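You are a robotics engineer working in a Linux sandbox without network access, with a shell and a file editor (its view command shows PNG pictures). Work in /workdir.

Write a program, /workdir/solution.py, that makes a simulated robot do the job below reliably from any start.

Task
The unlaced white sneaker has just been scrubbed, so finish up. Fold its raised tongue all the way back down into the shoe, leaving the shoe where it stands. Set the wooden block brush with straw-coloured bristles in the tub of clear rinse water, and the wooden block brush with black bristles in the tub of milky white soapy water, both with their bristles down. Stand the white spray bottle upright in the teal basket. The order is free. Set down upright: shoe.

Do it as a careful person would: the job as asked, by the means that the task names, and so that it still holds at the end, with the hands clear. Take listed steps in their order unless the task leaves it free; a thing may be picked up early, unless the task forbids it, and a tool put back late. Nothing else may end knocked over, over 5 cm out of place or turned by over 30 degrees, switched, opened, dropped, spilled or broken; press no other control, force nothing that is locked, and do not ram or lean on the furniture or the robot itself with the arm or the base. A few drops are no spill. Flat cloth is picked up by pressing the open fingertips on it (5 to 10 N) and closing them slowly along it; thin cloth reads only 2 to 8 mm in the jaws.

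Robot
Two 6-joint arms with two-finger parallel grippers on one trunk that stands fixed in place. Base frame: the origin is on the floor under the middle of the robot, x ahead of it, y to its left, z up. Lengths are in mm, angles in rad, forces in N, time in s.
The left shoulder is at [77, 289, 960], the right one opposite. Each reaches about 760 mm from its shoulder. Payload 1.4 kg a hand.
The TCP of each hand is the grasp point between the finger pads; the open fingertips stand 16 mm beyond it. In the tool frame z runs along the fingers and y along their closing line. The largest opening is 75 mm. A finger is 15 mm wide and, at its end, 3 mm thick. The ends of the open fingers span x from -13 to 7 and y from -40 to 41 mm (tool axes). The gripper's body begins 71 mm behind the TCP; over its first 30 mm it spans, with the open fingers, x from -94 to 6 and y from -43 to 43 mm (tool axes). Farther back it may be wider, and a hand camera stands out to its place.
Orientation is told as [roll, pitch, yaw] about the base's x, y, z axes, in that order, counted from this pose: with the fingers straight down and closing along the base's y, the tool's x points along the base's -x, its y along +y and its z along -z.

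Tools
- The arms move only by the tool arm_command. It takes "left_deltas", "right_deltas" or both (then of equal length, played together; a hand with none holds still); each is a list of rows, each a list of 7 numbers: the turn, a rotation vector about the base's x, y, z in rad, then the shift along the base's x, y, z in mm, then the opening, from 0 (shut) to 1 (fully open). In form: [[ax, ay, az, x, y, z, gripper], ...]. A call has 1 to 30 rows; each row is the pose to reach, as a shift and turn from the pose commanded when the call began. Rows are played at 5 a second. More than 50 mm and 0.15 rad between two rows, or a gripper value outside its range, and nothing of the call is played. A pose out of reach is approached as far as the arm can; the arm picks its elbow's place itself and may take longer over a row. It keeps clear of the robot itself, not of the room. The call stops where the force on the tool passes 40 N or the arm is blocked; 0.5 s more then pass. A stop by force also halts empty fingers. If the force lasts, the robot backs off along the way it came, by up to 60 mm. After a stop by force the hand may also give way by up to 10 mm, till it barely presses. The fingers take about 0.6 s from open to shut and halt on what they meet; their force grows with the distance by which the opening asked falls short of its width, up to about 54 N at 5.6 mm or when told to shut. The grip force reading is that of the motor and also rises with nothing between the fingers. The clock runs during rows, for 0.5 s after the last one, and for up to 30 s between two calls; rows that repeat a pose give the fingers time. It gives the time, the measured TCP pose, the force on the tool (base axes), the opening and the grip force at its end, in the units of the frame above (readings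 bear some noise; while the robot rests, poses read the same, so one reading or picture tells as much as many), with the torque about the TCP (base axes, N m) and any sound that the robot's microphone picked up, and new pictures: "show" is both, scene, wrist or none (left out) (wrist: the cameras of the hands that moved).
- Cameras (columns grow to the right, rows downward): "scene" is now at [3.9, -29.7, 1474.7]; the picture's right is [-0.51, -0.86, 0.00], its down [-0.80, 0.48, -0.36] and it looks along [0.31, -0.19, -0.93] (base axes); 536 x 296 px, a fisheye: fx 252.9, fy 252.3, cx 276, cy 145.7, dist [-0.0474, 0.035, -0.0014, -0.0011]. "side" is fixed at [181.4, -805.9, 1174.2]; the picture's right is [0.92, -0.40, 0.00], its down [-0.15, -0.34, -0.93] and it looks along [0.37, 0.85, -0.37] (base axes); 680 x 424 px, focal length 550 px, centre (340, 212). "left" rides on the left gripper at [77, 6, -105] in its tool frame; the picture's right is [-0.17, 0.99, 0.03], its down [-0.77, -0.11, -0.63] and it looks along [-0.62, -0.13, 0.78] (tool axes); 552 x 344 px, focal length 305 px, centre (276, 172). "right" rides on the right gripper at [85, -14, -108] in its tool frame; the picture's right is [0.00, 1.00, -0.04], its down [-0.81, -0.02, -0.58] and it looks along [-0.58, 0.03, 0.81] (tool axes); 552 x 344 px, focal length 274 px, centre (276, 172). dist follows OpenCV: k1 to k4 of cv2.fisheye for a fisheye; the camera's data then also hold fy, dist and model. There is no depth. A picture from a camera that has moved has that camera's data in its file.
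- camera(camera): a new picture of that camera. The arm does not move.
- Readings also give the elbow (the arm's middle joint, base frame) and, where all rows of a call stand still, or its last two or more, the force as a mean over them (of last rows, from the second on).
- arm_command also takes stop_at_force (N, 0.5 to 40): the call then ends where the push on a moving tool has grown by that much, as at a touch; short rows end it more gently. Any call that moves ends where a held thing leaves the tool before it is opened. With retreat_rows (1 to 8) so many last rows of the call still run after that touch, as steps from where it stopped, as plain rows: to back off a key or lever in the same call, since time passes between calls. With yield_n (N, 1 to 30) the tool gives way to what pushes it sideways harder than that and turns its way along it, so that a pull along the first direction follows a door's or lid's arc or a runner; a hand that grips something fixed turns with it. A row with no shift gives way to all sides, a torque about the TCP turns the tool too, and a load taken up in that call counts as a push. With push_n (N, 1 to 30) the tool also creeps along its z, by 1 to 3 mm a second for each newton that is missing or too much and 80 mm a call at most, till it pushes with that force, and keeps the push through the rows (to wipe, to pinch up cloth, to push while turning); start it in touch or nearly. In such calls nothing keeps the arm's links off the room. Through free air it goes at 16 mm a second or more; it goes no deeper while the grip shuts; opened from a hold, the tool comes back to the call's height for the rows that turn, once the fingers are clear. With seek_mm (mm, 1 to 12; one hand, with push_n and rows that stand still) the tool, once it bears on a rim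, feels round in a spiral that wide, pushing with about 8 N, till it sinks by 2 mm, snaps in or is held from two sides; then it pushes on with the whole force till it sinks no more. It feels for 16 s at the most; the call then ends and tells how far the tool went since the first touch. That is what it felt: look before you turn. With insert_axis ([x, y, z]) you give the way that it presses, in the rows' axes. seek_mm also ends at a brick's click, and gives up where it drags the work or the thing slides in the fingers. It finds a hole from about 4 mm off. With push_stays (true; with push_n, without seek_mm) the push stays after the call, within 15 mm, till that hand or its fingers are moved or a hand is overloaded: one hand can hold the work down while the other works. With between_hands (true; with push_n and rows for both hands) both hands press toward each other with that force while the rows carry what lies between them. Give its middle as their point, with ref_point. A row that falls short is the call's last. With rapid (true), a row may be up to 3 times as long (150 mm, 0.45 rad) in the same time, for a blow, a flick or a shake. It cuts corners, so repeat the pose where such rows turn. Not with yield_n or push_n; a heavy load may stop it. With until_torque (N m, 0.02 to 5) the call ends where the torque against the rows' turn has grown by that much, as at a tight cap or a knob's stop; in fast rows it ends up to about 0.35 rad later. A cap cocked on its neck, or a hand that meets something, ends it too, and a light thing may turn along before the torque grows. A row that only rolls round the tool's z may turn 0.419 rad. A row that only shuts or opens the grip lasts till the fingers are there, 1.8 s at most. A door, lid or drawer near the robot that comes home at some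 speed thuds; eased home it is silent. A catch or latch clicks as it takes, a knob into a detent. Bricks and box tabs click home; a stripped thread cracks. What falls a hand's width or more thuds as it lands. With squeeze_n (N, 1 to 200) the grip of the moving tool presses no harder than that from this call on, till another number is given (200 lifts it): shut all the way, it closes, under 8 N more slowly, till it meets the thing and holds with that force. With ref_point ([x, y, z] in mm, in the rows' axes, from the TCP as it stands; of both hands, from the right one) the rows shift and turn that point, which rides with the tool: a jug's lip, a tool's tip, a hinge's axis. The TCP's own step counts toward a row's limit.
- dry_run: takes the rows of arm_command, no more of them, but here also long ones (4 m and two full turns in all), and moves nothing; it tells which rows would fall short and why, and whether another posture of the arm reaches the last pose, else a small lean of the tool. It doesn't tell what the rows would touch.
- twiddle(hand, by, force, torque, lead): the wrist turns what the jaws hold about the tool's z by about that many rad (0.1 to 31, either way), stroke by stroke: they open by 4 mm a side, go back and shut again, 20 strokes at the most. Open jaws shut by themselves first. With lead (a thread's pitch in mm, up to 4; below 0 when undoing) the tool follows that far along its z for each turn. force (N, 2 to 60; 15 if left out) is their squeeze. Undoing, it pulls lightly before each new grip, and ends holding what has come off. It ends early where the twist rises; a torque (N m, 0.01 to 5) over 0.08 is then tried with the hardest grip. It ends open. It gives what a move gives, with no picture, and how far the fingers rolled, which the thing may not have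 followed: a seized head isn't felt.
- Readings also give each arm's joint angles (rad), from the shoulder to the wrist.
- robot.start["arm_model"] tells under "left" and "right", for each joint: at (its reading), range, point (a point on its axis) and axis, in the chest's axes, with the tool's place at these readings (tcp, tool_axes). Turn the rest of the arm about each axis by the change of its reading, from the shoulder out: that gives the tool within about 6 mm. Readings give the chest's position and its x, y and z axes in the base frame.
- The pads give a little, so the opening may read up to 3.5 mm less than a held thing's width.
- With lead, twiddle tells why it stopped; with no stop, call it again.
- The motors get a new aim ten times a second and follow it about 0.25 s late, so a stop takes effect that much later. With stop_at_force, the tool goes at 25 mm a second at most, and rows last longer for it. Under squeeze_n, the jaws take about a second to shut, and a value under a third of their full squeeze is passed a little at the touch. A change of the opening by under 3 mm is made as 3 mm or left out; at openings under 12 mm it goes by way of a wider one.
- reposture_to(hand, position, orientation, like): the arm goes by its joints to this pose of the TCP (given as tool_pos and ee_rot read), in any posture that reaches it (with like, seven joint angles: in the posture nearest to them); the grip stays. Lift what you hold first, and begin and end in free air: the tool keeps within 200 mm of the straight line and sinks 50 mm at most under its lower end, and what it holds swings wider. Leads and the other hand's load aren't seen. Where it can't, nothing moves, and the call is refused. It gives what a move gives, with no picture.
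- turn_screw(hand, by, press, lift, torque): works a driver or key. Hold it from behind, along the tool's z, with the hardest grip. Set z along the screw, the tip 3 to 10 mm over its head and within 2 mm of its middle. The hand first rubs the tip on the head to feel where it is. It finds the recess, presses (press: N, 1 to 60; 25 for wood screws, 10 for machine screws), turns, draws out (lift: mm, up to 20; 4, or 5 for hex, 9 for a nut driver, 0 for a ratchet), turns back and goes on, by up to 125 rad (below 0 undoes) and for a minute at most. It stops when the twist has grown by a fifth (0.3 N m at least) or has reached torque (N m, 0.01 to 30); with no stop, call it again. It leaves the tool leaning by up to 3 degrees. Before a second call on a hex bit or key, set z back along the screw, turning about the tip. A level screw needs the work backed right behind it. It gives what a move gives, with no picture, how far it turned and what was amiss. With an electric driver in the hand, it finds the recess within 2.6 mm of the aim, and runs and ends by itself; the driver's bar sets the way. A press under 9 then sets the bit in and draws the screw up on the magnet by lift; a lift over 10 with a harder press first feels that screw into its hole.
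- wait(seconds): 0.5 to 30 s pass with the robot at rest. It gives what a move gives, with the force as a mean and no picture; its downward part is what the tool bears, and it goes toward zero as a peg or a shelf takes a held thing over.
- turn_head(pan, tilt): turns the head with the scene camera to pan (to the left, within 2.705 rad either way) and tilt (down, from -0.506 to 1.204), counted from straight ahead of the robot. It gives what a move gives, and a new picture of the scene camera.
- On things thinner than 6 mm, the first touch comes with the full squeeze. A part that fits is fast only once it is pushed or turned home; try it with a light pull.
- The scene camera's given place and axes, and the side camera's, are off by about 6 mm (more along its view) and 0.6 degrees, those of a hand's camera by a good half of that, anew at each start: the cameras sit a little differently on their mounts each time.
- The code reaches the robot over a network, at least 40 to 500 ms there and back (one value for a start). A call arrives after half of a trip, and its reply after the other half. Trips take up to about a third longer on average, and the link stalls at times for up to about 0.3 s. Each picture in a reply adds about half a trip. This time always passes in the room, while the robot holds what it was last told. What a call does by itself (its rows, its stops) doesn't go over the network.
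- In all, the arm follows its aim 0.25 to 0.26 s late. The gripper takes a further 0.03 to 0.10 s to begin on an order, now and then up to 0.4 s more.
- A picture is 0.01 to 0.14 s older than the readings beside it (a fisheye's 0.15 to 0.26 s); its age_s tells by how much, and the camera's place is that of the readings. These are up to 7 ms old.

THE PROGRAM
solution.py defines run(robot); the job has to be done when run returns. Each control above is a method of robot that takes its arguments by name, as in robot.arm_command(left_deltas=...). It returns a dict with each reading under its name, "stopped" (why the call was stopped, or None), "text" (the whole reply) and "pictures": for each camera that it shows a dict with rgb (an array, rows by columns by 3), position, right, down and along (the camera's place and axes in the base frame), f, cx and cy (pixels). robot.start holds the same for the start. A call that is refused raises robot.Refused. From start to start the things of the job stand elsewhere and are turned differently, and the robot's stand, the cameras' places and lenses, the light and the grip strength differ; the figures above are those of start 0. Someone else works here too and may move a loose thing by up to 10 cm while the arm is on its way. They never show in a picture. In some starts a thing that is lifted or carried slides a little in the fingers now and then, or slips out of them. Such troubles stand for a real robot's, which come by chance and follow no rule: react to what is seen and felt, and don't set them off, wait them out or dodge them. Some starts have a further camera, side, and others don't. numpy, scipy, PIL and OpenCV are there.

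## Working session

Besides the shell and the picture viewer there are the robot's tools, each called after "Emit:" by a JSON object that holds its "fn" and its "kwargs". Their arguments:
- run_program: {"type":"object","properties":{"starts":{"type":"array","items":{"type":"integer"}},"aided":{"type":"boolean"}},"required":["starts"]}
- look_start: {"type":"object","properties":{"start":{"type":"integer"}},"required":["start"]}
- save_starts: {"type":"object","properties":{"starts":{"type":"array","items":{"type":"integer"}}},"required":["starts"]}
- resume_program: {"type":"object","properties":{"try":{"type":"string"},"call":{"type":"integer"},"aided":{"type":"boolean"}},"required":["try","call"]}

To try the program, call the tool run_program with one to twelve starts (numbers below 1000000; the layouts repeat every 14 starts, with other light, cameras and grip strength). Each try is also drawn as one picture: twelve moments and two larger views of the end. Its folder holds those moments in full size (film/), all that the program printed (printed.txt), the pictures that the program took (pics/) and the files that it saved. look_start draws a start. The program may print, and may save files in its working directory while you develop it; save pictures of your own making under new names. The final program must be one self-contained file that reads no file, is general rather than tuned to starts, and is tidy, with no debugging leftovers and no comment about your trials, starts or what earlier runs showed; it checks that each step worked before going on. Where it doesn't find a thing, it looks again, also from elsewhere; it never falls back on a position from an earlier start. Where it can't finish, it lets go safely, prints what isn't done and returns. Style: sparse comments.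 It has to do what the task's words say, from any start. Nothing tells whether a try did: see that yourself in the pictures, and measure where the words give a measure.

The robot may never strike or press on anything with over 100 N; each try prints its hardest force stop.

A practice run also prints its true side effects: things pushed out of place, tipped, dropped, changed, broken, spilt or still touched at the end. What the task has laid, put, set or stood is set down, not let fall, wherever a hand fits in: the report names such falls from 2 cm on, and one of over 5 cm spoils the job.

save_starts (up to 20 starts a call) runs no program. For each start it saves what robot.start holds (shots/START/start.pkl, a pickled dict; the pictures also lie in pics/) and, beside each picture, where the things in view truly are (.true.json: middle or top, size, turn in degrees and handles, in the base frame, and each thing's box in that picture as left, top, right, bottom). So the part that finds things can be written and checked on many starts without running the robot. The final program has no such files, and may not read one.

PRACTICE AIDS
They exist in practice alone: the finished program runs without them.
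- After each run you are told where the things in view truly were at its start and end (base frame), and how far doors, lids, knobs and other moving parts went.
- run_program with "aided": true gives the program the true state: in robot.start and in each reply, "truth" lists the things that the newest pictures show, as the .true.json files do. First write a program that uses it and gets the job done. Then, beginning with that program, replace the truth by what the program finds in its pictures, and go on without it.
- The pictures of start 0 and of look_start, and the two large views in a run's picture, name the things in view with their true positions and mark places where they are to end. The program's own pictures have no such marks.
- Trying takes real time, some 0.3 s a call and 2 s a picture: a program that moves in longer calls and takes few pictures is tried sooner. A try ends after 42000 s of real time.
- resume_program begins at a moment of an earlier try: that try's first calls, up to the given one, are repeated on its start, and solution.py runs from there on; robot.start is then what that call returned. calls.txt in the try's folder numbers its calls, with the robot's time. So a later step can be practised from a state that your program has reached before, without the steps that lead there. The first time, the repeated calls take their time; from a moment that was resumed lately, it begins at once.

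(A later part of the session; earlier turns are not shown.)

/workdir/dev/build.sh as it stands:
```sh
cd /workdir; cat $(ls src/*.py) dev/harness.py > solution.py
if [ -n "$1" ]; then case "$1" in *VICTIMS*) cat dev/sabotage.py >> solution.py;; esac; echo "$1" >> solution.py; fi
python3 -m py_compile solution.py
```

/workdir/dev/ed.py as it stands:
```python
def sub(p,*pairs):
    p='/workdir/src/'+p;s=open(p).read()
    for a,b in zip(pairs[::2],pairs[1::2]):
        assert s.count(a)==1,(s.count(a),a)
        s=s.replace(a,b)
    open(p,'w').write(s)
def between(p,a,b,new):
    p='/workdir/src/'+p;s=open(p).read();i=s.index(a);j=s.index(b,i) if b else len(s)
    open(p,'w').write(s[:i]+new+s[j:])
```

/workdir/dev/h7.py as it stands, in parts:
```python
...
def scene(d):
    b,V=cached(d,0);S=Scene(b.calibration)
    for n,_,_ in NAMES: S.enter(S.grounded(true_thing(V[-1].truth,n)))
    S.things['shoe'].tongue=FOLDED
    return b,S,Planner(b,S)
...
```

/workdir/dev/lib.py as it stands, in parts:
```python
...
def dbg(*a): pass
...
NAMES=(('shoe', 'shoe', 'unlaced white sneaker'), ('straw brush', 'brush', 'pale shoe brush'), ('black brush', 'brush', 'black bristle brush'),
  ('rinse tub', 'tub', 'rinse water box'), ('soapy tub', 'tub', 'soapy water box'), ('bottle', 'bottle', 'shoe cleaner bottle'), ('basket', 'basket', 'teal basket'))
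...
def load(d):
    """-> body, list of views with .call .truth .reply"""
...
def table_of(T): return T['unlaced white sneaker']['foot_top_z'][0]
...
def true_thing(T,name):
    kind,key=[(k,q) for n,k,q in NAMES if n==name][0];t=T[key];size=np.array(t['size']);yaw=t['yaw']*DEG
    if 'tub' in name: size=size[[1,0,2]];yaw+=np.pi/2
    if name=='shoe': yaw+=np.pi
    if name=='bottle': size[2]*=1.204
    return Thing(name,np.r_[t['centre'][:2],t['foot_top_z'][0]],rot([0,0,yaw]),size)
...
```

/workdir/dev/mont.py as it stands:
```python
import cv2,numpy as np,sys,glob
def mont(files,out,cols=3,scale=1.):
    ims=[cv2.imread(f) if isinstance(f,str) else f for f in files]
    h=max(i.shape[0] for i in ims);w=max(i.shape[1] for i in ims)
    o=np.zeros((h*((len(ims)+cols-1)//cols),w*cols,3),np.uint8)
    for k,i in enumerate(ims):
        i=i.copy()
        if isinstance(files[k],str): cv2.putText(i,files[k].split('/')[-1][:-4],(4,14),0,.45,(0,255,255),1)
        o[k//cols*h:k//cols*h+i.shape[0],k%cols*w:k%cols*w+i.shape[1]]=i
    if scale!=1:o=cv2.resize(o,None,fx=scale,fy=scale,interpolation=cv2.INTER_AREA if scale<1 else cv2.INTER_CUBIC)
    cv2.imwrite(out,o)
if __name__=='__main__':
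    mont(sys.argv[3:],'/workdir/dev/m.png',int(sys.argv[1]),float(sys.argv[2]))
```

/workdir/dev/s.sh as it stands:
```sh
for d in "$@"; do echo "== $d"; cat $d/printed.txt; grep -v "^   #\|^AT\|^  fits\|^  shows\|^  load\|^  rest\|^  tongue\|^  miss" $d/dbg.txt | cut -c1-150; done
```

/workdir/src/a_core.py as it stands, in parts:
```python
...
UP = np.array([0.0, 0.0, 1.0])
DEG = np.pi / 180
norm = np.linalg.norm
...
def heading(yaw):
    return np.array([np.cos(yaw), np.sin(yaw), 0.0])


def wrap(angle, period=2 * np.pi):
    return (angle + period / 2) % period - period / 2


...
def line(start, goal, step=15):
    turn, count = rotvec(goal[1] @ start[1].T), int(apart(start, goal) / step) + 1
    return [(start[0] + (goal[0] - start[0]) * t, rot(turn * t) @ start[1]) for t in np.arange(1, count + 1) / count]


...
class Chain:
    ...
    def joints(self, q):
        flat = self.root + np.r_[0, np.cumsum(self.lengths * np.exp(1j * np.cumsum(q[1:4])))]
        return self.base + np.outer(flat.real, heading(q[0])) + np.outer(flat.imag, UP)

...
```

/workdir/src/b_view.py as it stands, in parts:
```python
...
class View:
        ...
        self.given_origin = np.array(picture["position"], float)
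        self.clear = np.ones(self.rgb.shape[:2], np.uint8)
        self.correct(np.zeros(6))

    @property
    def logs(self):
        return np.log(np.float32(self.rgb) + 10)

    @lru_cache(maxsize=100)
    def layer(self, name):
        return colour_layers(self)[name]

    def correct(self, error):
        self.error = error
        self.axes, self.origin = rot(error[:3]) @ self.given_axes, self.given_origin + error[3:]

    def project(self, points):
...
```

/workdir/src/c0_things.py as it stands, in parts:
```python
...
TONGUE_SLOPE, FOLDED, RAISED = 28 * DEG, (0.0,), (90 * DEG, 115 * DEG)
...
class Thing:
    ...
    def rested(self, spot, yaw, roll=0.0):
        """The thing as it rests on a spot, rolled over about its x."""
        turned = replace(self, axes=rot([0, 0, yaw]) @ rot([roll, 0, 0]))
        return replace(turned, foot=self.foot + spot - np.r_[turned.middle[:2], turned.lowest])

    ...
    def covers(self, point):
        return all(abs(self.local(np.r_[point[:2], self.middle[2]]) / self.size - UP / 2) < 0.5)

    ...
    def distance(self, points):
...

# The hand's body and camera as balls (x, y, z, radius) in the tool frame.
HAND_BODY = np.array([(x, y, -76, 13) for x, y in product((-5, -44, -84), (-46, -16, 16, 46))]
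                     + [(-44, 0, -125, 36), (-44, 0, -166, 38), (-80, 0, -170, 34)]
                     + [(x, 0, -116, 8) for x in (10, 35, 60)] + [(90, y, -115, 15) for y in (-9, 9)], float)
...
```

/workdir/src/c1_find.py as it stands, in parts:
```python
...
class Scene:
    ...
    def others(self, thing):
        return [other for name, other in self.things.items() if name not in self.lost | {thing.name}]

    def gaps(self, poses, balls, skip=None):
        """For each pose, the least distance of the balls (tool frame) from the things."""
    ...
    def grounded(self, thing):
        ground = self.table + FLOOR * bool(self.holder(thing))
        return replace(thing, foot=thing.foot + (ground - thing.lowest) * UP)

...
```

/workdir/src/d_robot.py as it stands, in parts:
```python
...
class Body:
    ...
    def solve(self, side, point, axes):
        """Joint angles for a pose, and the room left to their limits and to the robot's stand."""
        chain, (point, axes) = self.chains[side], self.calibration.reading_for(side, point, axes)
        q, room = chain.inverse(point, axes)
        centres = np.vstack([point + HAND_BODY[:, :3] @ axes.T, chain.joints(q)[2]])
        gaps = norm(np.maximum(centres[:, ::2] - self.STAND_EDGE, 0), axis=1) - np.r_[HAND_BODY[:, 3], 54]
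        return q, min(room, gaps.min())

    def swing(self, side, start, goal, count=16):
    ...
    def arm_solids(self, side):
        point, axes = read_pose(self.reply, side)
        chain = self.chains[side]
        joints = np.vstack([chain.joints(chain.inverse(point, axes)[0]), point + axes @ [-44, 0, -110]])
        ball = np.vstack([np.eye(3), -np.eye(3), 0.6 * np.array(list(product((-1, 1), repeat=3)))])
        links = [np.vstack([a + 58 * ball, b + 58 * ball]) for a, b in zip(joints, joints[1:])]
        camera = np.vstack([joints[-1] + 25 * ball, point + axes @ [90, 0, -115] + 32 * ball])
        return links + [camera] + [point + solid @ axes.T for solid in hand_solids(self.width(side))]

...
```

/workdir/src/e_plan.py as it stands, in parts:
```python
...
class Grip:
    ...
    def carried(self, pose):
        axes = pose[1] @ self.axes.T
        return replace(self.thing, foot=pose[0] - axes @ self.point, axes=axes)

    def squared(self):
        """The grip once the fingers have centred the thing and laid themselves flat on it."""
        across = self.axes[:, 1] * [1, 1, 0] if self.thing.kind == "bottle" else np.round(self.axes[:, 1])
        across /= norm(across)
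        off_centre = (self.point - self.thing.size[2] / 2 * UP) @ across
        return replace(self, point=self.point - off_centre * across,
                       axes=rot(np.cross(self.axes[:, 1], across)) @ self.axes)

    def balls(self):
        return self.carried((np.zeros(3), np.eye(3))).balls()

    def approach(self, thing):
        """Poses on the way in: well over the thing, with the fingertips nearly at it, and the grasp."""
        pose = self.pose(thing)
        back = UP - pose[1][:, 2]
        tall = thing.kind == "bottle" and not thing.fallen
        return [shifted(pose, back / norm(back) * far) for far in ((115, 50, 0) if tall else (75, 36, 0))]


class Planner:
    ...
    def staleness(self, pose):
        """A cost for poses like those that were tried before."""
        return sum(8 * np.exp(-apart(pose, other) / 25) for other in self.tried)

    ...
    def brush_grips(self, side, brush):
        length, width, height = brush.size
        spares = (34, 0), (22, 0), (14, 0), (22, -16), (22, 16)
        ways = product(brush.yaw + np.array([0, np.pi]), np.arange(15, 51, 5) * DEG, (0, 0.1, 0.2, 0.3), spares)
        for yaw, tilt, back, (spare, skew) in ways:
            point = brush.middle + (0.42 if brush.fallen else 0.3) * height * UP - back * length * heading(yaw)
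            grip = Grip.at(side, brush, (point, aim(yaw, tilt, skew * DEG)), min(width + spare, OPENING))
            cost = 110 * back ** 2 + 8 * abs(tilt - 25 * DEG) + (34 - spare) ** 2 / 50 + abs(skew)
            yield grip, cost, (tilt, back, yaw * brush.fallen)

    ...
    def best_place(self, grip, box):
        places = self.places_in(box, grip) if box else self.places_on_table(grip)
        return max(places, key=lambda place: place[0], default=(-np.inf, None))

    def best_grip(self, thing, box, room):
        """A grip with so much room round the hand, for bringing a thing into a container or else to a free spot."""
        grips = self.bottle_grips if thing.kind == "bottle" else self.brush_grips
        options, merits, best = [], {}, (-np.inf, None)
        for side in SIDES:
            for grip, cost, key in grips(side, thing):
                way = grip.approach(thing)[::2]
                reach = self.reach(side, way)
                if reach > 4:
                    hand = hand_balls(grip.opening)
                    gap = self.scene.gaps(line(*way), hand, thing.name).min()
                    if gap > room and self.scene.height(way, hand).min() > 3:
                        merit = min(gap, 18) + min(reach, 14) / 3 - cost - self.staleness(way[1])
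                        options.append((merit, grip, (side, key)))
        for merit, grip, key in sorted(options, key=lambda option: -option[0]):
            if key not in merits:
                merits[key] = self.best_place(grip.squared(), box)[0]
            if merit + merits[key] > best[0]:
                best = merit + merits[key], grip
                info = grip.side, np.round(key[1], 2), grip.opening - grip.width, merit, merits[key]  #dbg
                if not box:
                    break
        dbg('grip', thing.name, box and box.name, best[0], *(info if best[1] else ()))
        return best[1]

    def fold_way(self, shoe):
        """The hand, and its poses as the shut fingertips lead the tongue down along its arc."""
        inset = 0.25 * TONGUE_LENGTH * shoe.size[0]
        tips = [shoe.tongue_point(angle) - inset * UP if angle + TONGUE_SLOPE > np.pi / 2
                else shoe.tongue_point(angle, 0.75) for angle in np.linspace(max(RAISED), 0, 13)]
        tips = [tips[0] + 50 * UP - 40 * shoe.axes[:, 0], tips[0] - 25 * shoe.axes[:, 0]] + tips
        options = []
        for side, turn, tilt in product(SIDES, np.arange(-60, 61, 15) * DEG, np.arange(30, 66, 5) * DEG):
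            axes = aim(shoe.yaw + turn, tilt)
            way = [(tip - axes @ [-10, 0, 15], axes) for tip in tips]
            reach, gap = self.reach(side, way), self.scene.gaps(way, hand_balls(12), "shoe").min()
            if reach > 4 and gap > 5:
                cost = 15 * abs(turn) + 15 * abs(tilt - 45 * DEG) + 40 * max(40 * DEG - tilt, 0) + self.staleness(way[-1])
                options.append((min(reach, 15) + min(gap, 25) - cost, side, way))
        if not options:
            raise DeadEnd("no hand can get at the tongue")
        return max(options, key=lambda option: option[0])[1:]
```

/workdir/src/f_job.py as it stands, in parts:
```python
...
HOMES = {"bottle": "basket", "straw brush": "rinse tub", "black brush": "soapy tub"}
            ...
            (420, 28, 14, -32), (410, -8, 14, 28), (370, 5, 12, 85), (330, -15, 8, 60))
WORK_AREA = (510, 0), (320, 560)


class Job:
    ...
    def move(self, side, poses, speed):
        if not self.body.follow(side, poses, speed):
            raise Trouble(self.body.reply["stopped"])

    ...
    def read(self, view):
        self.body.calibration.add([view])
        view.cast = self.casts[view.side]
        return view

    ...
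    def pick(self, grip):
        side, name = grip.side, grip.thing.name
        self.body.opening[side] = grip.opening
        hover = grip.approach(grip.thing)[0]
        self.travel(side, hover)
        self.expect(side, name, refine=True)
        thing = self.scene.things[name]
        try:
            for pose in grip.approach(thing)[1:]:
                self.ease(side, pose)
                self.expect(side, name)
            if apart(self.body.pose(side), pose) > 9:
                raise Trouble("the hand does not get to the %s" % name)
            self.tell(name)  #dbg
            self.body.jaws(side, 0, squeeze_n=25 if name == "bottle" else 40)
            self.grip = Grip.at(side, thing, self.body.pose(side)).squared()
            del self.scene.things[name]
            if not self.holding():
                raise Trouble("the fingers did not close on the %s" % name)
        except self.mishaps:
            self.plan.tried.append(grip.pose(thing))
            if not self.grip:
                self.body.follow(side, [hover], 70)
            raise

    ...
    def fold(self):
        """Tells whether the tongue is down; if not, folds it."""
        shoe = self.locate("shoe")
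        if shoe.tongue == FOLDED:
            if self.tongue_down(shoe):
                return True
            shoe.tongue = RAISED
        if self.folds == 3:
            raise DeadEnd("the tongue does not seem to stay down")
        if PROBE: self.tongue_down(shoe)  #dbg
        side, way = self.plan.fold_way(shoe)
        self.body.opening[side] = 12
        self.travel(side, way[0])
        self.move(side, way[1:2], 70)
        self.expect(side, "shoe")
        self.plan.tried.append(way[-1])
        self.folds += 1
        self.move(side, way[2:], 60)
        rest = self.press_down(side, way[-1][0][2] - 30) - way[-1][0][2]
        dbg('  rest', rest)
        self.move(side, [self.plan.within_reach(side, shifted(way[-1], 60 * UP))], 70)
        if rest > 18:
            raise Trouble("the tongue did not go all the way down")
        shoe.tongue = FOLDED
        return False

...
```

```bash
cd /workdir && export OMP_NUM_THREADS=1 OPENBLAS_NUM_THREADS=1 && python3 - <<'E'
exec(open('/workdir/dev/ed.py').read())
sub('d_robot.py','''        centres = np.vstack([point + HAND_BODY[:, :3] @ axes.T, chain.joints(q)[2]])
''','''        shoulder, _, wrist, _ = chain.joints(q)
        centres = np.vstack([point + HAND_BODY[:, :3] @ axes.T, wrist])
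''','''        return q, min(room, gaps.min())
''','''        return q, min(room, gaps.min(), norm(point + axes @ CAMERA - shoulder) - 70)
''',"to the robot's stand.\"\"\"","to the robot's own body.\"\"\"",'axes @ [90, 0, -115]','axes @ CAMERA')
sub('c0_things.py','''# The hand's body and camera as balls''','''CAMERA = np.array([90, 0, -115])
# The hand's body and camera as balls''')
sub('e_plan.py','np.arange(15, 51, 5) * DEG, (0, 0.1','np.r_[-5, 5, 15:51:5] * DEG, (0, 0.1','''                way = grip.approach(thing)[::2]
''','''                way = grip.approach(thing)
''','line(*way), hand','line(way[0], way[-1]), hand','self.staleness(way[1])','self.staleness(way[-1])')
E
cat > dev/h17.py <<'E'
exec(open('/workdir/dev/h7.py').read().split('def job')[0])
def job(d):
    b,S,P=scene(d);rng=np.random.default_rng(len(d)+ord(d[-1])+int(sys.argv[3]));out=[]
    for n in HOMES:
        S.things['shoe'].tongue=RAISED if n=='bottle' else FOLDED
        t0=S.things[n];box=S.things[HOMES[n]];k=0
        while k<int(sys.argv[1]):
            p=t0.foot+heading(rng.uniform(0,7))*rng.uniform(40,100)
            t=t0.rested(p,t0.yaw)
            gap=S.gaps([(np.zeros(3),np.eye(3))],t.balls(),n)[0]
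            if p[0]<225 or gap<int(sys.argv[2]) or any(o.covers(t.middle) for o in S.others(t)): continue
            k+=1;t1=time.time();u=t;r='none'
            for step in range(3):
                S.things[n]=u
                if P.best_grip(u,box,1): r=str(step);break
                g=P.best_grip(u,None,1)
                if not g: break
                g=g.squared();u=g.carried(P.best_place(g,None)[1]);u=S.grounded(u.rested(u.middle,u.yaw))
            out.append((n,r,time.time()-t1,d[-2:],t.middle,wrap(t.yaw)/DEG,gap,step))
        S.things[n]=t0.rested(box.foot+4*UP,box.yaw)
    return out
from multiprocessing import Pool
from collections import Counter
R=sum(Pool(2).map(job,sorted(glob.glob('runs/00[567]*')),1),[]);print(sorted(Counter(r[:2] for r in R).items()),np.percentile([r[2] for r in R],[50,100]))
for r in [r for r in R if r[1]=='none'][:20]: print(r[0],r[3],r[4],round(r[5]),round(r[6]),r[7])
E
python3 dev/h17.py 4 3 0; cat > dev/mv.py <<'E'
exec(open('/workdir/dev/lib.py').read())
for d in sorted(glob.glob('runs/0*')):
    if not os.path.exists(d+'/log.pkl') or d[5:8] in('011','012','013'): continue
    L=pickle.load(open(d+'/log.pkl','rb'));T={}
    for n,kw,r in L[::-1]:
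        for t in r.get('truth') or []: T[t['name']]=t
    if not T: continue
    slip=-99
    for i,(c,kw,r) in enumerate(L):
        old=dict(T)
        if 'left the tool' in (r.get('stopped') or ''): slip=i
        for t in r.get('truth') or []: T[t['name']]=t
        for n,_,_ in NAMES:
            try: a,b_=true_thing(old,n),true_thing(T,n);O=[true_thing(T,m) for m,_,_ in NAMES if m!=n]
            except KeyError: continue
            if 12<norm((a.foot-b_.foot)[:2])<110 and abs(a.foot[2]-b_.foot[2])<1 and i-slip>12 and a.foot[2]<table_of(T)+3:
                print(d[5:],i,n,a.foot[:2],(b_.foot-a.foot)[:2],round(wrap(b_.yaw-a.yaw)/DEG),'gap',round(min(o.distance(b_.balls()[:,:3]).min()-3 for o in O)))
E
python3 dev/mv.py
```

```text
[(('black brush', '0'), 55), (('black brush', 'none'), 1), (('bottle', '0'), 56), (('straw brush', '0'), 56)] [3.3 5.6]
black brush 13 [410.3  68.4 783.4] -82 4 0Traceback (most recent call last):
  File "/workdir/dev/mv.py", line 5, in <module>
    for n,kw,r in L[::-1]:
        ^^^^^^
ValueError: not enough values to unpack (expected 3, got 2)
```

```bash
cd /workdir && export OMP_NUM_THREADS=1 OPENBLAS_NUM_THREADS=1 && sed -i "s/in('011'/in('003','004','011'/" dev/mv.py && python3 dev/mv.py
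```

```text
006_start5 104 straw brush [ 452. -252.] [-31.  47.] -7 gap 60
007_start10 74 straw brush [ 357. -251.] [ 17. -82.] -4 gap 76
007_start11 74 black brush [ 395. -116.] [19. 57.] 2 gap 37
007_start11 75 black brush [414. -59.] [10. 30.] -1 gap 26
007_start13 103 straw brush [ 498. -181.] [-8. 91.] -1 gap 41
007_start9 62 black brush [402. -46.] [ -8. -88.] -2 gap 56
009_start1 138 black brush [448. -78.] [ 45. -33.] -2 gap 29
010_start9 90 straw brush [ 383. -231.] [ -7. -56.] 0 gap 99
010_start9 91 straw brush [ 376. -287.] [ -4. -37.] 1 gap 111
015_start102 89 straw brush [ 500. -203.] [-42.  36.] 1 gap 19
015_start104 149 black brush [ 444. -129.] [45. 25.] -1 gap 29
016_start101 91 straw brush [ 329. -333.] [-43.  38.] 0 gap 21
016_start105 146 black brush [353. -65.] [48. 76.] -2 gap 21
016_start112 89 straw brush [ 418. -286.] [-30.  52.] -1 gap 99
```

```bash
cd /workdir && python3 - <<'E'
exec(open('/workdir/dev/ed.py').read())
sub('f_job.py','''        self.move(side, way[2:], 60)
''','''        self.move(side, way[2:-5], 60)
        self.move(side, way[-5:], 15)
''','squeeze_n=25 if name == "bottle" else 40)','squeeze_n=SQUEEZE)','WORK_AREA = (510, 0), (320, 560)\n','WORK_AREA = (510, 0), (320, 560)\nSQUEEZE = 40\n')
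sub('b_view.py','maxsize=100','maxsize=80')
E
sh dev/build.sh "SQUEEZE=60"
```

```text
(no output)
```

Emit:
{"fn": "run_program", "kwargs": {"starts": [114,115,120], "aided": true}}

```text
start 114: the program ran to its end; ended at 387 s after 159 calls; force stops 0; side effects: none; picture: runs/017_start114/film.png
truly, at the start (base frame, mm): sneaker tongue middle [497.0, -19.0, 916.0], turned to 100.4 degrees (shut 0.0, open 115.0); pale shoe brush middle [514.0, -273.0, 800.0], turned -154.0 degrees; rinse box top [707.0, -296.0, 784.0], turned -85.0 degrees; black bristle brush middle [465.0, -196.0, 799.0], turned 72.0 degrees; suds box top [697.0, -138.0, 784.0], turned -91.0 degrees; shoe cleaner bottle middle [398.0, 243.0, 854.0], turned 9.0 degrees; shoe cleaner spray top middle [398.0, 243.0, 927.0], turned 9.0 degrees; shoe cleaner spray button middle [398.0, 243.0, 952.0], slid to -0.0 (shut 0.0, open 6.0); teal basket middle [661.0, 218.0, 846.0], turned 95.0 degrees; rinse water box middle [707.0, -296.0, 815.0], turned -85.0 degrees; unlaced white sneaker middle [593.0, 0.0, 836.0], turned -169.0 degrees; soapy water box middle [697.0, -138.0, 813.0], turned -91.0 degrees; black trainer middle [726.0, -534.0, 836.0], turned 98.0 degrees
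truly, at the end (base frame, mm): sneaker tongue middle [604.0, 2.0, 885.0], turned to -0.0 degrees (shut 0.0, open 115.0); pale shoe brush middle [714.0, -299.0, 804.0], turned -175.0 degrees; rinse box top [707.0, -296.0, 784.0], turned -85.0 degrees; black bristle brush middle [700.0, -136.0, 805.0], turned -1.0 degrees; suds box top [697.0, -138.0, 784.0], turned -91.0 degrees; shoe cleaner bottle middle [672.0, 216.0, 858.0], turned 19.0 degrees
truly, parts that move: sneaker tongue turns from 0 (shut) to 115 (open) degrees: 100.4 at the start, -0 to 100.4 on the way, -0 at the end; shoe cleaner spray button slides from 0 (shut) to 6 (open) mm: -0 at the start, -0 to -0 on the way, -0 at the end

start 115: the program ran to its end; ended at 380 s after 174 calls; force stops 0; side effects: none; picture: runs/017_start115/film.png
truly, at the start (base frame, mm): sneaker tongue middle [414.0, -30.0, 911.0], turned to 100.4 degrees (shut 0.0, open 115.0); pale shoe brush middle [329.0, -333.0, 794.0], turned -23.0 degrees; rinse box top [548.0, -170.0, 780.0], turned -87.0 degrees; black bristle brush middle [340.0, -223.0, 793.0], turned -148.0 degrees; suds box top [538.0, -330.0, 780.0], turned 75.0 degrees; shoe cleaner bottle middle [335.0, 133.0, 850.0], turned 92.0 degrees; basket top [597.0, 217.0, 780.0], turned -10.0 degrees; soapy water box middle [538.0, -330.0, 806.0], turned 75.0 degrees; shoe cleaner spray top middle [335.0, 133.0, 922.0], turned 92.0 degrees; shoe cleaner spray button middle [335.0, 133.0, 947.0], slid to -0.0 (shut 0.0, open 6.0); rinse water box middle [548.0, -170.0, 808.0], turned -87.0 degrees; teal basket middle [597.0, 217.0, 841.0], turned -10.0 degrees; black trainer middle [532.0, -564.0, 832.0], turned 84.0 degrees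; unlaced white sneaker middle [508.0, -6.0, 832.0], turned -166.0 degrees; black trainer middle [651.0, -567.0, 832.0], turned 86.0 degrees
truly, at the end (base frame, mm): sneaker tongue middle [519.0, -4.0, 880.0], turned to -0.0 degrees (shut 0.0, open 115.0); pale shoe brush middle [551.0, -171.0, 798.0], turned 1.0 degrees; rinse box top [548.0, -170.0, 780.0], turned -87.0 degrees; black bristle brush middle [539.0, -326.0, 798.0], turned 164.0 degrees; suds box top [538.0, -330.0, 780.0], turned 75.0 degrees; shoe cleaner bottle middle [578.0, 219.0, 854.0], turned 116.0 degrees; black trainer middle [532.0, -564.0, 832.0], turned 84.0 degrees; soapy water box middle [538.0, -330.0, 806.0], turned 75.0 degrees
truly, parts that move: sneaker tongue turns from 0 (shut) to 115 (open) degrees: 100.4 at the start, -0 to 100.4 on the way, -0 at the end; shoe cleaner spray button slides from 0 (shut) to 6 (open) mm: -0 at the start, -0 to -0 on the way, -0 at the end

start 120: the program ran to its end; ended at 335 s after 154 calls; force stops 0; side effects: none; picture: runs/017_start120/film.png
truly, at the start (base frame, mm): sneaker tongue middle [393.0, 29.0, 903.0], turned to 100.4 degrees (shut 0.0, open 115.0); pale shoe brush middle [400.0, -294.0, 790.0], turned 121.0 degrees; rinse box top [505.0, -133.0, 775.0], turned -86.0 degrees; black bristle brush middle [283.0, -93.0, 788.0], turned -13.0 degrees; suds box top [552.0, -303.0, 774.0], turned -99.0 degrees; shoe cleaner bottle middle [350.0, 267.0, 843.0], turned -114.0 degrees; shoe cleaner spray top middle [350.0, 267.0, 913.0], turned -114.0 degrees; shoe cleaner spray button middle [350.0, 267.0, 938.0], slid to -0.0 (shut 0.0, open 6.0); teal basket middle [533.0, 234.0, 836.0],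 turned 97.0 degrees; soapy water box middle [552.0, -303.0, 800.0], turned -99.0 degrees; rinse water box middle [505.0, -133.0, 805.0], turned -86.0 degrees; black trainer middle [527.0, -526.0, 825.0], turned 88.0 degrees; unlaced white sneaker middle [488.0, 20.0, 825.0], turned 175.0 degrees; black trainer middle [640.0, -518.0, 825.0], turned 85.0 degrees
truly, at the end (base frame, mm): sneaker tongue middle [501.0, 18.0, 873.0], turned to -0.0 degrees (shut 0.0, open 115.0); pale shoe brush middle [515.0, -129.0, 795.0], turned -176.0 degrees; rinse box top [505.0, -133.0, 775.0], turned -86.0 degrees; black bristle brush middle [553.0, -302.0, 794.0], turned -9.0 degrees; suds box top [552.0, -303.0, 774.0], turned -99.0 degrees; shoe cleaner bottle middle [546.0, 231.0, 847.0], turned -119.0 degrees; black trainer middle [527.0, -526.0, 825.0], turned 88.0 degrees; sponge middle [482.0, -731.0, 787.0]; shoe cleaner spray button middle [546.0, 231.0, 942.0], slid to -0.0 (shut 0.0, open 6.0)
truly, parts that move: sneaker tongue turns from 0 (shut) to 115 (open) degrees: 100.4 at the start, -0 to 100.4 on the way, -0 at the end; shoe cleaner spray button slides from 0 (shut) to 6 (open) mm: -0 at the start, -0 to -0 on the way, -0 at the end
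```

```bash
cd /workdir && sh dev/s.sh runs/017* | grep -v "^grip"; grep -h "leant\|thud\|sound\|touch\|body" runs/017*/dbg.txt | cut -c1-200; grep -A16 "^  shows shoe" runs/017_start120/dbg.txt | sed -n 3,22p | cut -c1-140; grep -h -A1 "^AT bottle" runs/017*/dbg.txt | grep " l 3 d" | cut -c1-140
```

```text
== runs/017_start114
cpu 57.83
== runs/017_start115
MISHAP the black brush is not where it was
cpu 75.30
== runs/017_start120
cpu 58.60
   #78 r 28 d [ 55.   10.4 -43. ] at [594.    5.7 913.9] F [-8.1 -4.   0.9] w 12.00 0.10 heard: thud
   #77 l 28 d [ 54.5  13.6 -42.6] at [509.2  -8.9 908.8] F [-4.1  2.1  1.2] w 11.80 0.10 heard: thud
   #75 l 27 d [ 55.5  -4.2 -41. ] at [479.6  12.5 906.3] F [-5.5  3.   0.7] w 12.00 0.00 heard: thud
   #71 l 11 d [-142.   -28.9  -62.3] at [272.7  26.2 949.5] F [-0.3 -0.3  2.5] w 11.80 0.10
   #72 l 7 d [ 16.1  -1.7 -49.5] at [288.6  23.7 899.1] F [-2.1  0.2  1.5] w 11.80 0.00
   #73 camera left
  shows shoe 0.55 [ 5.9 -0.7  0.8] -0.89
   #74 l 16 d [140.1  -9.5  47.1] at [425.5  16.7 943.4] F [-3.5  3.8 -0.3] w 11.80 0.00
   #75 l 27 d [ 55.5  -4.2 -41. ] at [479.6  12.5 906.3] F [-5.5  3.   0.7] w 12.00 0.00 heard: thud
   #76 l 2 d [ 0.  0. -4.] at [479.9  12.4 906.1] F [-4.8  3.4  2.8] w 11.80 0.10
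   #77 l 2 d [ 0.  0. -4.] at [481.5  11.6 906.3] F [-3.4  1.8  4.1] w 12.00 0.20
  rest 4.85
   #78 l 8 d [-0.6  0.5 68.1] at [482.2  11.6 951.9] F [-1.9 -0.1 -2.4] w 11.80 0.10
   #79 l 10 d [-67.9  43.7  46.5] at [ 414.2   55.8 1011.7] F [ 0.7 -0.1  0.1] w 11.80 0.10
   #80 l 3 d [0. 0. 0.] at [ 414.4   55.5 1011.7] F [ 1.  -1.5  1.2] w 74.70 0.10
   #81 camera left
  shows shoe 0.48 [ 1.8 -1.4 -0.1] -0.53
AT shoe 0.59 [488.3  19.7 826. ] -5.83 roll 0 table 770.8 [-1.7  0.7  0.8 -0.8 -1.4 -0.5 -0.3]
   #82 l 21 d [-211.4  475.    18.6] at [ 207.   530.5 1026.6] F [2.6 3.6 2.3] w 74.70 0.00
   #83 r 26 d [219.7 447.7   8.9] at [ 425.2  -69.1 1034.8] F [-2.9 -3.3 -2.2] w 75.00 0.00
   #84 camera right
  tongue right 45 [0 0 0 0 0 0 0 0 0 0 0 0 0 0 0 1 1 1 1]
   #85 r 13 d [ 25.4 -57.5 -74. ] at [ 448.4 -120.9  960.9] F [-4.8 -3.4 -1.8] w 75.00 0.10
   #52 l 3 d [0. 0. 0.] at [394.7 239.9 892.2] F [-0.6  0.9  2.1] w 51.10 54.90
   #49 l 3 d [0. 0. 0.] at [334.1 129.6 885.1] F [ 1.4 -0.4  2.8] w 51.70 51.10
   #49 l 3 d [0. 0. 0.] at [345.3 264.7 884.3] F [-2.3 -0.2 -0.4] w 50.70 58.20
```

```bash
cd /workdir && python3 - <<'E'
exec(open('/workdir/dev/ed.py').read())
sub('f_job.py','''        self.move(side, way[2:-5], 60)
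        self.move(side, way[-5:], 15)
''','''        self.move(side, way[2:], 50)
''')
E
sh dev/build.sh "VICTIMS=['straw brush','black brush'];SEED=1;CARRY=.7;SHARE=(.25,.75);LEAN=12"
```

```text
(no output)
```

Emit:
{"fn": "run_program", "kwargs": {"starts": [129,130,131,134,136,137], "aided": true}}

```text
start 129: the program ran to its end; ended at 733 s after 311 calls; force stops 0; side effects: scrub brush tipped; scrub brush on the floor; picture: runs/018_start129/film.png
truly, at the start (base frame, mm): sneaker tongue middle [414.0, -30.0, 911.0], turned to 100.4 degrees (shut 0.0, open 115.0); pale shoe brush middle [329.0, -333.0, 794.0], turned -23.0 degrees; rinse box top [548.0, -170.0, 780.0], turned -87.0 degrees; black bristle brush middle [340.0, -223.0, 793.0], turned -148.0 degrees; suds box top [538.0, -330.0, 780.0], turned 75.0 degrees; shoe cleaner bottle middle [335.0, 133.0, 850.0], turned 92.0 degrees; basket top [597.0, 217.0, 780.0], turned -10.0 degrees; soapy water box middle [538.0, -330.0, 806.0], turned 75.0 degrees; shoe cleaner spray top middle [335.0, 133.0, 922.0], turned 92.0 degrees; shoe cleaner spray button middle [335.0, 133.0, 947.0], slid to -0.0 (shut 0.0, open 6.0); rinse water box middle [548.0, -170.0, 808.0], turned -87.0 degrees; teal basket middle [597.0, 217.0, 841.0], turned -10.0 degrees; black trainer middle [532.0, -564.0, 832.0], turned 84.0 degrees; unlaced white sneaker middle [508.0, -6.0, 832.0], turned -166.0 degrees; black trainer middle [651.0, -567.0, 832.0], turned 86.0 degrees
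truly, at the end (base frame, mm): sneaker tongue middle [519.0, -4.0, 880.0], turned to -0.0 degrees (shut 0.0, open 115.0); pale shoe brush middle [211.0, 832.0, 16.0], turned 52.0 degrees; rinse box top [548.0, -170.0, 780.0], turned -87.0 degrees; black bristle brush middle [541.0, -331.0, 798.0], turned 165.0 degrees; suds box top [538.0, -330.0, 780.0], turned 75.0 degrees; shoe cleaner bottle middle [576.0, 219.0, 854.0], turned 118.0 degrees; black trainer middle [532.0, -564.0, 832.0], turned 84.0 degrees; soapy water box middle [538.0, -330.0, 806.0], turned 75.0 degrees
truly, parts that move: sneaker tongue turns from 0 (shut) to 115 (open) degrees: 100.4 at the start, -0 to 100.4 on the way, -0 at the end; shoe cleaner spray button slides from 0 (shut) to 6 (open) mm: -0 at the start, -0 to -0 on the way, -0 at the end
Not done: the straw brush in the rinse tub (no hand can take the straw brush).

start 130: the program ran to its end; ended at 584 s after 261 calls; force stops 0; side effects: none; picture: runs/018_start130/film.png
truly, at the start (base frame, mm): sneaker tongue middle [489.0, 112.0, 799.0], turned to 112.8 degrees (shut 0.0, open 115.0); pale shoe brush middle [500.0, -203.0, 705.0], turned -89.0 degrees; rinse box top [678.0, -139.0, 692.0], turned -67.0 degrees; black bristle brush middle [526.0, -92.0, 703.0], turned -2.0 degrees; suds box top [685.0, -7.0, 692.0], turned -84.0 degrees; shoe cleaner bottle middle [443.0, 300.0, 754.0], turned 146.0 degrees; shoe cleaner spray button middle [443.0, 300.0, 839.0], slid to -0.0 (shut 0.0, open 5.0); shoe cleaner spray top middle [443.0, 300.0, 817.0], turned 146.0 degrees; unlaced white sneaker middle [585.0, 115.0, 738.0], turned -179.0 degrees; teal basket middle [628.0, 304.0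, 745.0], turned -88.0 degrees
truly, at the end (base frame, mm): sneaker tongue middle [596.0, 115.0, 780.0], turned to -0.0 degrees (shut 0.0, open 115.0); pale shoe brush middle [688.0, -138.0, 709.0], turned -157.0 degrees; rinse box top [678.0, -139.0, 692.0], turned -67.0 degrees; black bristle brush middle [676.0, -5.0, 708.0], turned 2.0 degrees; suds box top [685.0, -7.0, 692.0], turned -84.0 degrees; shoe cleaner bottle middle [634.0, 302.0, 757.0], turned 148.0 degrees
truly, parts that move: sneaker tongue turns from 0 (shut) to 115 (open) degrees: 112.8 at the start, -0 to 112.8 on the way, -0 at the end; shoe cleaner spray button slides from 0 (shut) to 5 (open) mm: -0 at the start, -0 to -0 on the way, -0 at the end

start 131: the program ran to its end; ended at 794 s after 345 calls; force stops 0; side effects: black brush tipped; black brush was dropped, not set down; black bristle brush was let fall 5 cm into its place; picture: runs/018_start131/film.png
truly, at the start (base frame, mm): sneaker tongue middle [449.0, 24.0, 801.0], turned to 92.3 degrees (shut 0.0, open 115.0); pale shoe brush middle [452.0, -252.0, 695.0], turned 13.0 degrees; rinse box top [580.0, -112.0, 683.0], turned -56.0 degrees; black bristle brush middle [429.0, -135.0, 694.0], turned -7.0 degrees; suds box top [597.0, -261.0, 683.0], turned 89.0 degrees; shoe cleaner bottle middle [337.0, 37.0, 743.0], turned 101.0 degrees; basket top [541.0, 204.0, 683.0], turned 85.0 degrees; shoe cleaner spray button middle [337.0, 37.0, 827.0], slid to -0.0 (shut 0.0, open 5.0); shoe cleaner spray top middle [337.0, 37.0, 806.0], turned 101.0 degrees; rinse water box middle [580.0, -112.0, 706.0], turned -56.0 degrees; soapy water box middle [597.0, -261.0, 705.0], turned 89.0 degrees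; unlaced white sneaker middle [525.0, 25.0, 728.0], turned -179.0 degrees
truly, at the end (base frame, mm): sneaker tongue middle [536.0, 24.0, 770.0], turned to -0.0 degrees (shut 0.0, open 115.0); pale shoe brush middle [579.0, -115.0, 698.0], turned 34.0 degrees; rinse box top [580.0, -112.0, 683.0], turned -56.0 degrees; black bristle brush middle [500.0, -219.0, 720.0], turned -17.0 degrees; suds box top [597.0, -261.0, 683.0], turned 90.0 degrees; shoe cleaner bottle middle [550.0, 200.0, 747.0], turned 120.0 degrees; basket top [541.0, 204.0, 683.0], turned 85.0 degrees
truly, parts that move: sneaker tongue turns from 0 (shut) to 115 (open) degrees: 92.3 at the start, -0 to 92.3 on the way, -0 at the end; shoe cleaner spray button slides from 0 (shut) to 5 (open) mm: -0 at the start, -0 to -0 on the way, -0 at the end
Not done: the black brush in the soapy tub (the black brush was not found again).

start 134: the program ran to its end; ended at 613 s after 226 calls; force stops 0; side effects: black brush was dropped, not set down; black bristle brush was let fall 8 cm into its place; picture: runs/018_start134/film.png
truly, at the start (base frame, mm): sneaker tongue middle [393.0, 29.0, 903.0], turned to 100.4 degrees (shut 0.0, open 115.0); pale shoe brush middle [400.0, -294.0, 790.0], turned 121.0 degrees; rinse box top [505.0, -133.0, 775.0], turned -86.0 degrees; black bristle brush middle [283.0, -93.0, 788.0], turned -13.0 degrees; suds box top [552.0, -303.0, 774.0], turned -99.0 degrees; shoe cleaner bottle middle [350.0, 267.0, 843.0], turned -114.0 degrees; shoe cleaner spray top middle [350.0, 267.0, 913.0], turned -114.0 degrees; shoe cleaner spray button middle [350.0, 267.0, 938.0], slid to -0.0 (shut 0.0, open 6.0); teal basket middle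 [534.0, 234.0, 836.0], turned 97.0 degrees; soapy water box middle [552.0, -303.0, 800.0], turned -99.0 degrees; rinse water box middle [505.0, -133.0, 805.0], turned -86.0 degrees; black trainer middle [527.0, -526.0, 825.0], turned 88.0 degrees; unlaced white sneaker middle [488.0, 20.0, 825.0], turned 175.0 degrees; black trainer middle [640.0, -518.0, 825.0], turned 85.0 degrees
truly, at the end (base frame, mm): sneaker tongue middle [499.0, 19.0, 873.0], turned to -0.0 degrees (shut 0.0, open 115.0); pale shoe brush middle [514.0, -122.0, 797.0], turned -12.0 degrees; black bristle brush middle [484.0, -154.0, 795.0], turned -12.0 degrees; suds box top [552.0, -303.0, 774.0], turned -98.0 degrees; shoe cleaner bottle middle [540.0, 232.0, 847.0], turned -115.0 degrees; black trainer middle [527.0, -526.0, 825.0], turned 88.0 degrees; sponge middle [482.0, -731.0, 787.0]; shoe cleaner spray button middle [540.0, 232.0, 942.0], slid to -0.0 (shut 0.0, open 6.0); shoe cleaner spray top middle [540.0, 232.0, 918.0], turned -115.0 degrees
truly, parts that move: sneaker tongue turns from 0 (shut) to 115 (open) degrees: 100.4 at the start, -0 to 100.4 on the way, -0 at the end; shoe cleaner spray button slides from 0 (shut) to 6 (open) mm: -0 at the start, -0 to -0 on the way, -0 at the end
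Not done: the black brush in the soapy tub (no hand can take the black brush).

start 136: the program ran to its end; ended at 402 s after 177 calls; force stops 0; side effects: black brush tipped; black brush was dropped, not set down; black bristle brush was let fall 5 cm into its place; picture: runs/018_start136/film.png
truly, at the start (base frame, mm): sneaker tongue middle [416.0, 53.0, 808.0], turned to 109.6 degrees (shut 0.0, open 115.0); pale shoe brush middle [357.0, -251.0, 710.0], turned -28.0 degrees; rinse box top [529.0, -230.0, 697.0], turned -87.0 degrees; black bristle brush middle [459.0, -91.0, 710.0], turned -68.0 degrees; suds box top [597.0, -90.0, 697.0], turned -91.0 degrees; shoe cleaner bottle middle [329.0, 77.0, 759.0], turned -72.0 degrees; basket top [536.0, 252.0, 697.0], turned 4.0 degrees; shoe cleaner spray button middle [329.0, 77.0, 846.0], slid to -0.0 (shut 0.0, open 5.0); shoe cleaner spray top middle [329.0, 77.0, 824.0], turned -72.0 degrees; rinse water box middle [529.0, -230.0, 722.0], turned -87.0 degrees; soapy water box middle [597.0, -90.0, 722.0], turned -91.0 degrees; unlaced white sneaker middle [511.0, 62.0, 743.0], turned -175.0 degrees; teal basket middle [536.0, 252.0, 753.0], turned 4.0 degrees
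truly, at the end (base frame, mm): sneaker tongue middle [521.0, 62.0, 787.0], turned to -0.0 degrees (shut 0.0, open 115.0); pale shoe brush middle [536.0, -226.0, 713.0], turned 3.0 degrees; rinse box top [530.0, -230.0, 697.0], turned -88.0 degrees; black bristle brush middle [596.0, -75.0, 716.0], turned -15.0 degrees; suds box top [596.0, -90.0, 697.0], turned -91.0 degrees; shoe cleaner bottle middle [546.0, 246.0, 763.0], turned -31.0 degrees; basket top [536.0, 252.0, 697.0], turned 4.0 degrees
truly, parts that move: sneaker tongue turns from 0 (shut) to 115 (open) degrees: 109.6 at the start, -0 to 109.6 on the way, -0 at the end; shoe cleaner spray button slides from 0 (shut) to 5 (open) mm: -0 at the start, -0 to -0 on the way, -0 at the end

start 137: the program ran to its end; ended at 491 s after 230 calls; force stops 0; side effects: none; picture: runs/018_start137/film.png
truly, at the start (base frame, mm): sneaker tongue middle [413.0, 117.0, 901.0], turned to 113.5 degrees (shut 0.0, open 115.0); pale shoe brush middle [376.0, -313.0, 798.0], turned 49.0 degrees; rinse box top [599.0, -61.0, 782.0], turned -89.0 degrees; black bristle brush middle [395.0, -116.0, 795.0], turned 19.0 degrees; suds box top [613.0, -212.0, 781.0], turned -84.0 degrees; shoe cleaner bottle middle [289.0, 159.0, 851.0], turned -91.0 degrees; basket top [503.0, 315.0, 781.0], turned -171.0 degrees; shoe cleaner spray top middle [289.0, 159.0, 922.0], turned -91.0 degrees; shoe cleaner spray button middle [289.0, 159.0, 947.0], slid to -0.0 (shut 0.0, open 6.0); teal basket middle [503.0, 315.0, 839.0], turned -171.0 degrees; soapy water box middle [613.0, -212.0, 807.0], turned -84.0 degrees; black trainer middle [656.0, -436.0, 833.0], turned 99.0 degrees; unlaced white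 sneaker middle [520.0, 96.0, 833.0], turned 169.0 degrees; rinse water box middle [599.0, -61.0, 813.0], turned -89.0 degrees; black trainer middle [767.0, -421.0, 833.0], turned 97.0 degrees
truly, at the end (base frame, mm): sneaker tongue middle [532.0, 94.0, 881.0], turned to -0.0 degrees (shut 0.0, open 115.0); pale shoe brush middle [602.0, -61.0, 802.0], turned 1.0 degrees; rinse box top [599.0, -61.0, 782.0], turned -89.0 degrees; black bristle brush middle [613.0, -212.0, 800.0], turned 6.0 degrees; suds box top [613.0, -212.0, 781.0], turned -84.0 degrees; shoe cleaner bottle middle [487.0, 308.0, 855.0], turned -61.0 degrees; shoe cleaner spray button middle [487.0, 308.0, 951.0], slid to -0.0 (shut 0.0, open 6.0); shoe cleaner spray top middle [487.0, 308.0, 926.0], turned -61.0 degrees; teal basket middle [503.0, 315.0, 839.0], turned -171.0 degrees
truly, parts that move: sneaker tongue turns from 0 (shut) to 115 (open) degrees: 113.5 at the start, -0 to 113.5 on the way, -0 at the end; shoe cleaner spray button slides from 0 (shut) to 6 (open) mm: -0 at the start, -0 to -0 on the way, -0 at the end
```

```bash
cd /workdir && export OMP_NUM_THREADS=1 && cat > dev/sl.py <<'E'
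exec(open('/workdir/dev/lib.py').read())
for d in sorted(glob.glob('runs/0*')):
    if not os.path.exists(d+'/log.pkl') or d[5:8] in('003','004'): continue
    if 'left the tool' not in open(d+'/dbg.txt').read(): continue
    L=pickle.load(open(d+'/log.pkl','rb'));T={}
    for i,(c,kw,r) in enumerate(L):
        for t in r.get('truth') or []: T[t['name']]=t
        if c=='arm_command' and 'left the tool' in (r.get('stopped') or ''):
            s='left' if 'left_deltas' in kw else 'right';p0=np.array([x for x in L[:i] if x[0]=='arm_command'][-1][2][s+'_tool_pos'])
            key=min((q for _,k,q in NAMES if k in('brush','bottle')),key=lambda q:norm(np.array(T[q]['centre'])-p0))
            after=[t for x in L[i+1:] for t in x[2].get('truth') or [] if t['name']==key][:1]
            print(d[5:],i,key[:5],r['stopped'][11:18],len(kw[s+'_deltas']),np.array(r[s+'_tool_pos'])-p0,'w',r[s+'_gripper_width'],'landed',*[np.array(a['centre'])-T[key]['centre'] for a in after])
E
python3 dev/sl.py; sh dev/s.sh runs/018_start129 runs/018_start136
```

```text
006_start4 111 black row 4 ( 12 [32.  20.5 57.2] w 0.3 landed [0. 0. 0.]
007_start9 38 shoe  row 6 ( 6 [-3.8 -0.5 30.5] w 38.5 landed [ 0. -1.  0.]
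008_start0 132 black row 22  30 [-124.7  602.5  -39.2] w 0.0 landed
008_start12 103 black row 21  22 [ 61.6 254.4  60. ] w 0.0 landed [0. 0. 0.]
010_start9 112 pale  row 7 ( 19 [32.7  5.  88.6] w 0.0 landed [0. 0. 0.]
011_start2 248 black row 7 ( 26 [ 2.3 -0.9 30.5] w 14.1 landed [0. 0. 0.]
012_start2 74 shoe  row 6 ( 20 [-0.7  1.5 85.4] w 31.9 landed [0. 0. 0.]
012_start2 95 shoe  row 5 ( 21 [-0.5  0.4 74.6] w 37.8 landed [ 0. -1.  0.]
013_start0 243 black row 5 ( 26 [ 0.8 -2.  63.5] w 0.0 landed [0. 0. 0.]
013_start2 141 shoe  row 5 ( 20 [-1.9  0.8 84.4] w 32.1 landed [0. 0. 0.]
013_start2 162 shoe  row 6 ( 20 [17.3  1.  88.8] w 36.3 landed [0. 0. 0.]
015_start104 104 pale  row 6 ( 21 [-2.3 -0.3 84.8] w 0.0 landed [0. 0. 0.]
015_start104 174 black row 7 ( 17 [ 38.7 -10.1  84.6] w 0.0 landed [0. 0. 0.]
015_start105 103 pale  row 6 ( 20 [ 5.2 -0.6 92.4] w 3.0 landed [0. 0. 0.]
015_start106 99 pale  row 7 ( 21 [18.4 20.6 79.9] w 12.2 landed [0. 0. 0.]
016_start105 52 shoe  row 5 ( 21 [-3.1 -2.6 81.6] w 28.1 landed [0. 0. 0.]
018_start129 153 pale  row 7 ( 30 [ -3.1 -10.5 109.2] w 0.0 landed [0. 0. 0.]
018_start130 98 pale  row 7 ( 19 [-1.8 -0.7 64. ] w 0.0 landed [0. 0. 0.]
018_start130 121 pale  row 8 ( 19 [45.1  6.  76.9] w 0.0 landed [0. 0. 0.]
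== runs/018_start129
Not done: the straw brush in the rinse tub (no hand can take the straw brush).
grip bottle basket 66.77 left [0.6 0.6 0. ] 22.95 22.60 44.17
grip straw brush rinse tub 47.73 right [0.4 0.  0. ] 34.00 22.67 25.06
SABOTAGE straw brush 53.85
MISHAP sabotage
grip straw brush None 29.41 right [ 0.4  0.  -0.5] 31.70 22.67 6.74
grip straw brush rinse tub 22.04 right [0.6 0.  0. ] 22.00 -0.91 22.95
MISHAP stopped in row 7 (right hand): the held thing left the tool; the commanded pose is now the measured one
grip straw brush None 48.96 left [0.4 0.  6.1] 34.00 22.67 26.29
grip straw brush None 48.15 left [0.4 0.  6.1] 31.75 22.67 25.49
grip straw brush None -inf
grip straw brush None -inf
MISHAP no hand can take the straw brush
grip black brush soapy tub 51.06 right [0.4 0.  0. ] 34.00 22.67 28.39
SABOTAGE black brush 0.38 [ 400.9 -241.   847.2]
MISHAP sabotage
grip black brush soapy tub 46.32 right [0.4 0.2 0. ] 34.00 17.95 28.37
grip straw brush None -inf
grip straw brush None -inf
MISHAP no hand can take the straw brush
grip straw brush None -inf
grip straw brush None -inf
MISHAP no hand can take the straw brush
cpu 142.43
== runs/018_start136
grip bottle basket 65.78 left [0.5 0.6 0. ] 28.35 21.62 44.17
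grip straw brush rinse tub 45.75 right [0.4 0.  0. ] 34.00 22.67 23.08
SABOTAGE straw brush 0.52 [ 424.1 -236.4  777.4]
MISHAP sabotage
grip straw brush rinse tub 34.94 right [0.7 0.2 0. ] 22.00 13.25 21.69
grip black brush soapy tub 39.02 right [0.5 0.2 0. ] 22.00 11.15 27.87
SABOTAGE black brush 0.74 [534.8 -79.2 769.6]
MISHAP sabotage
cpu 86.07
```

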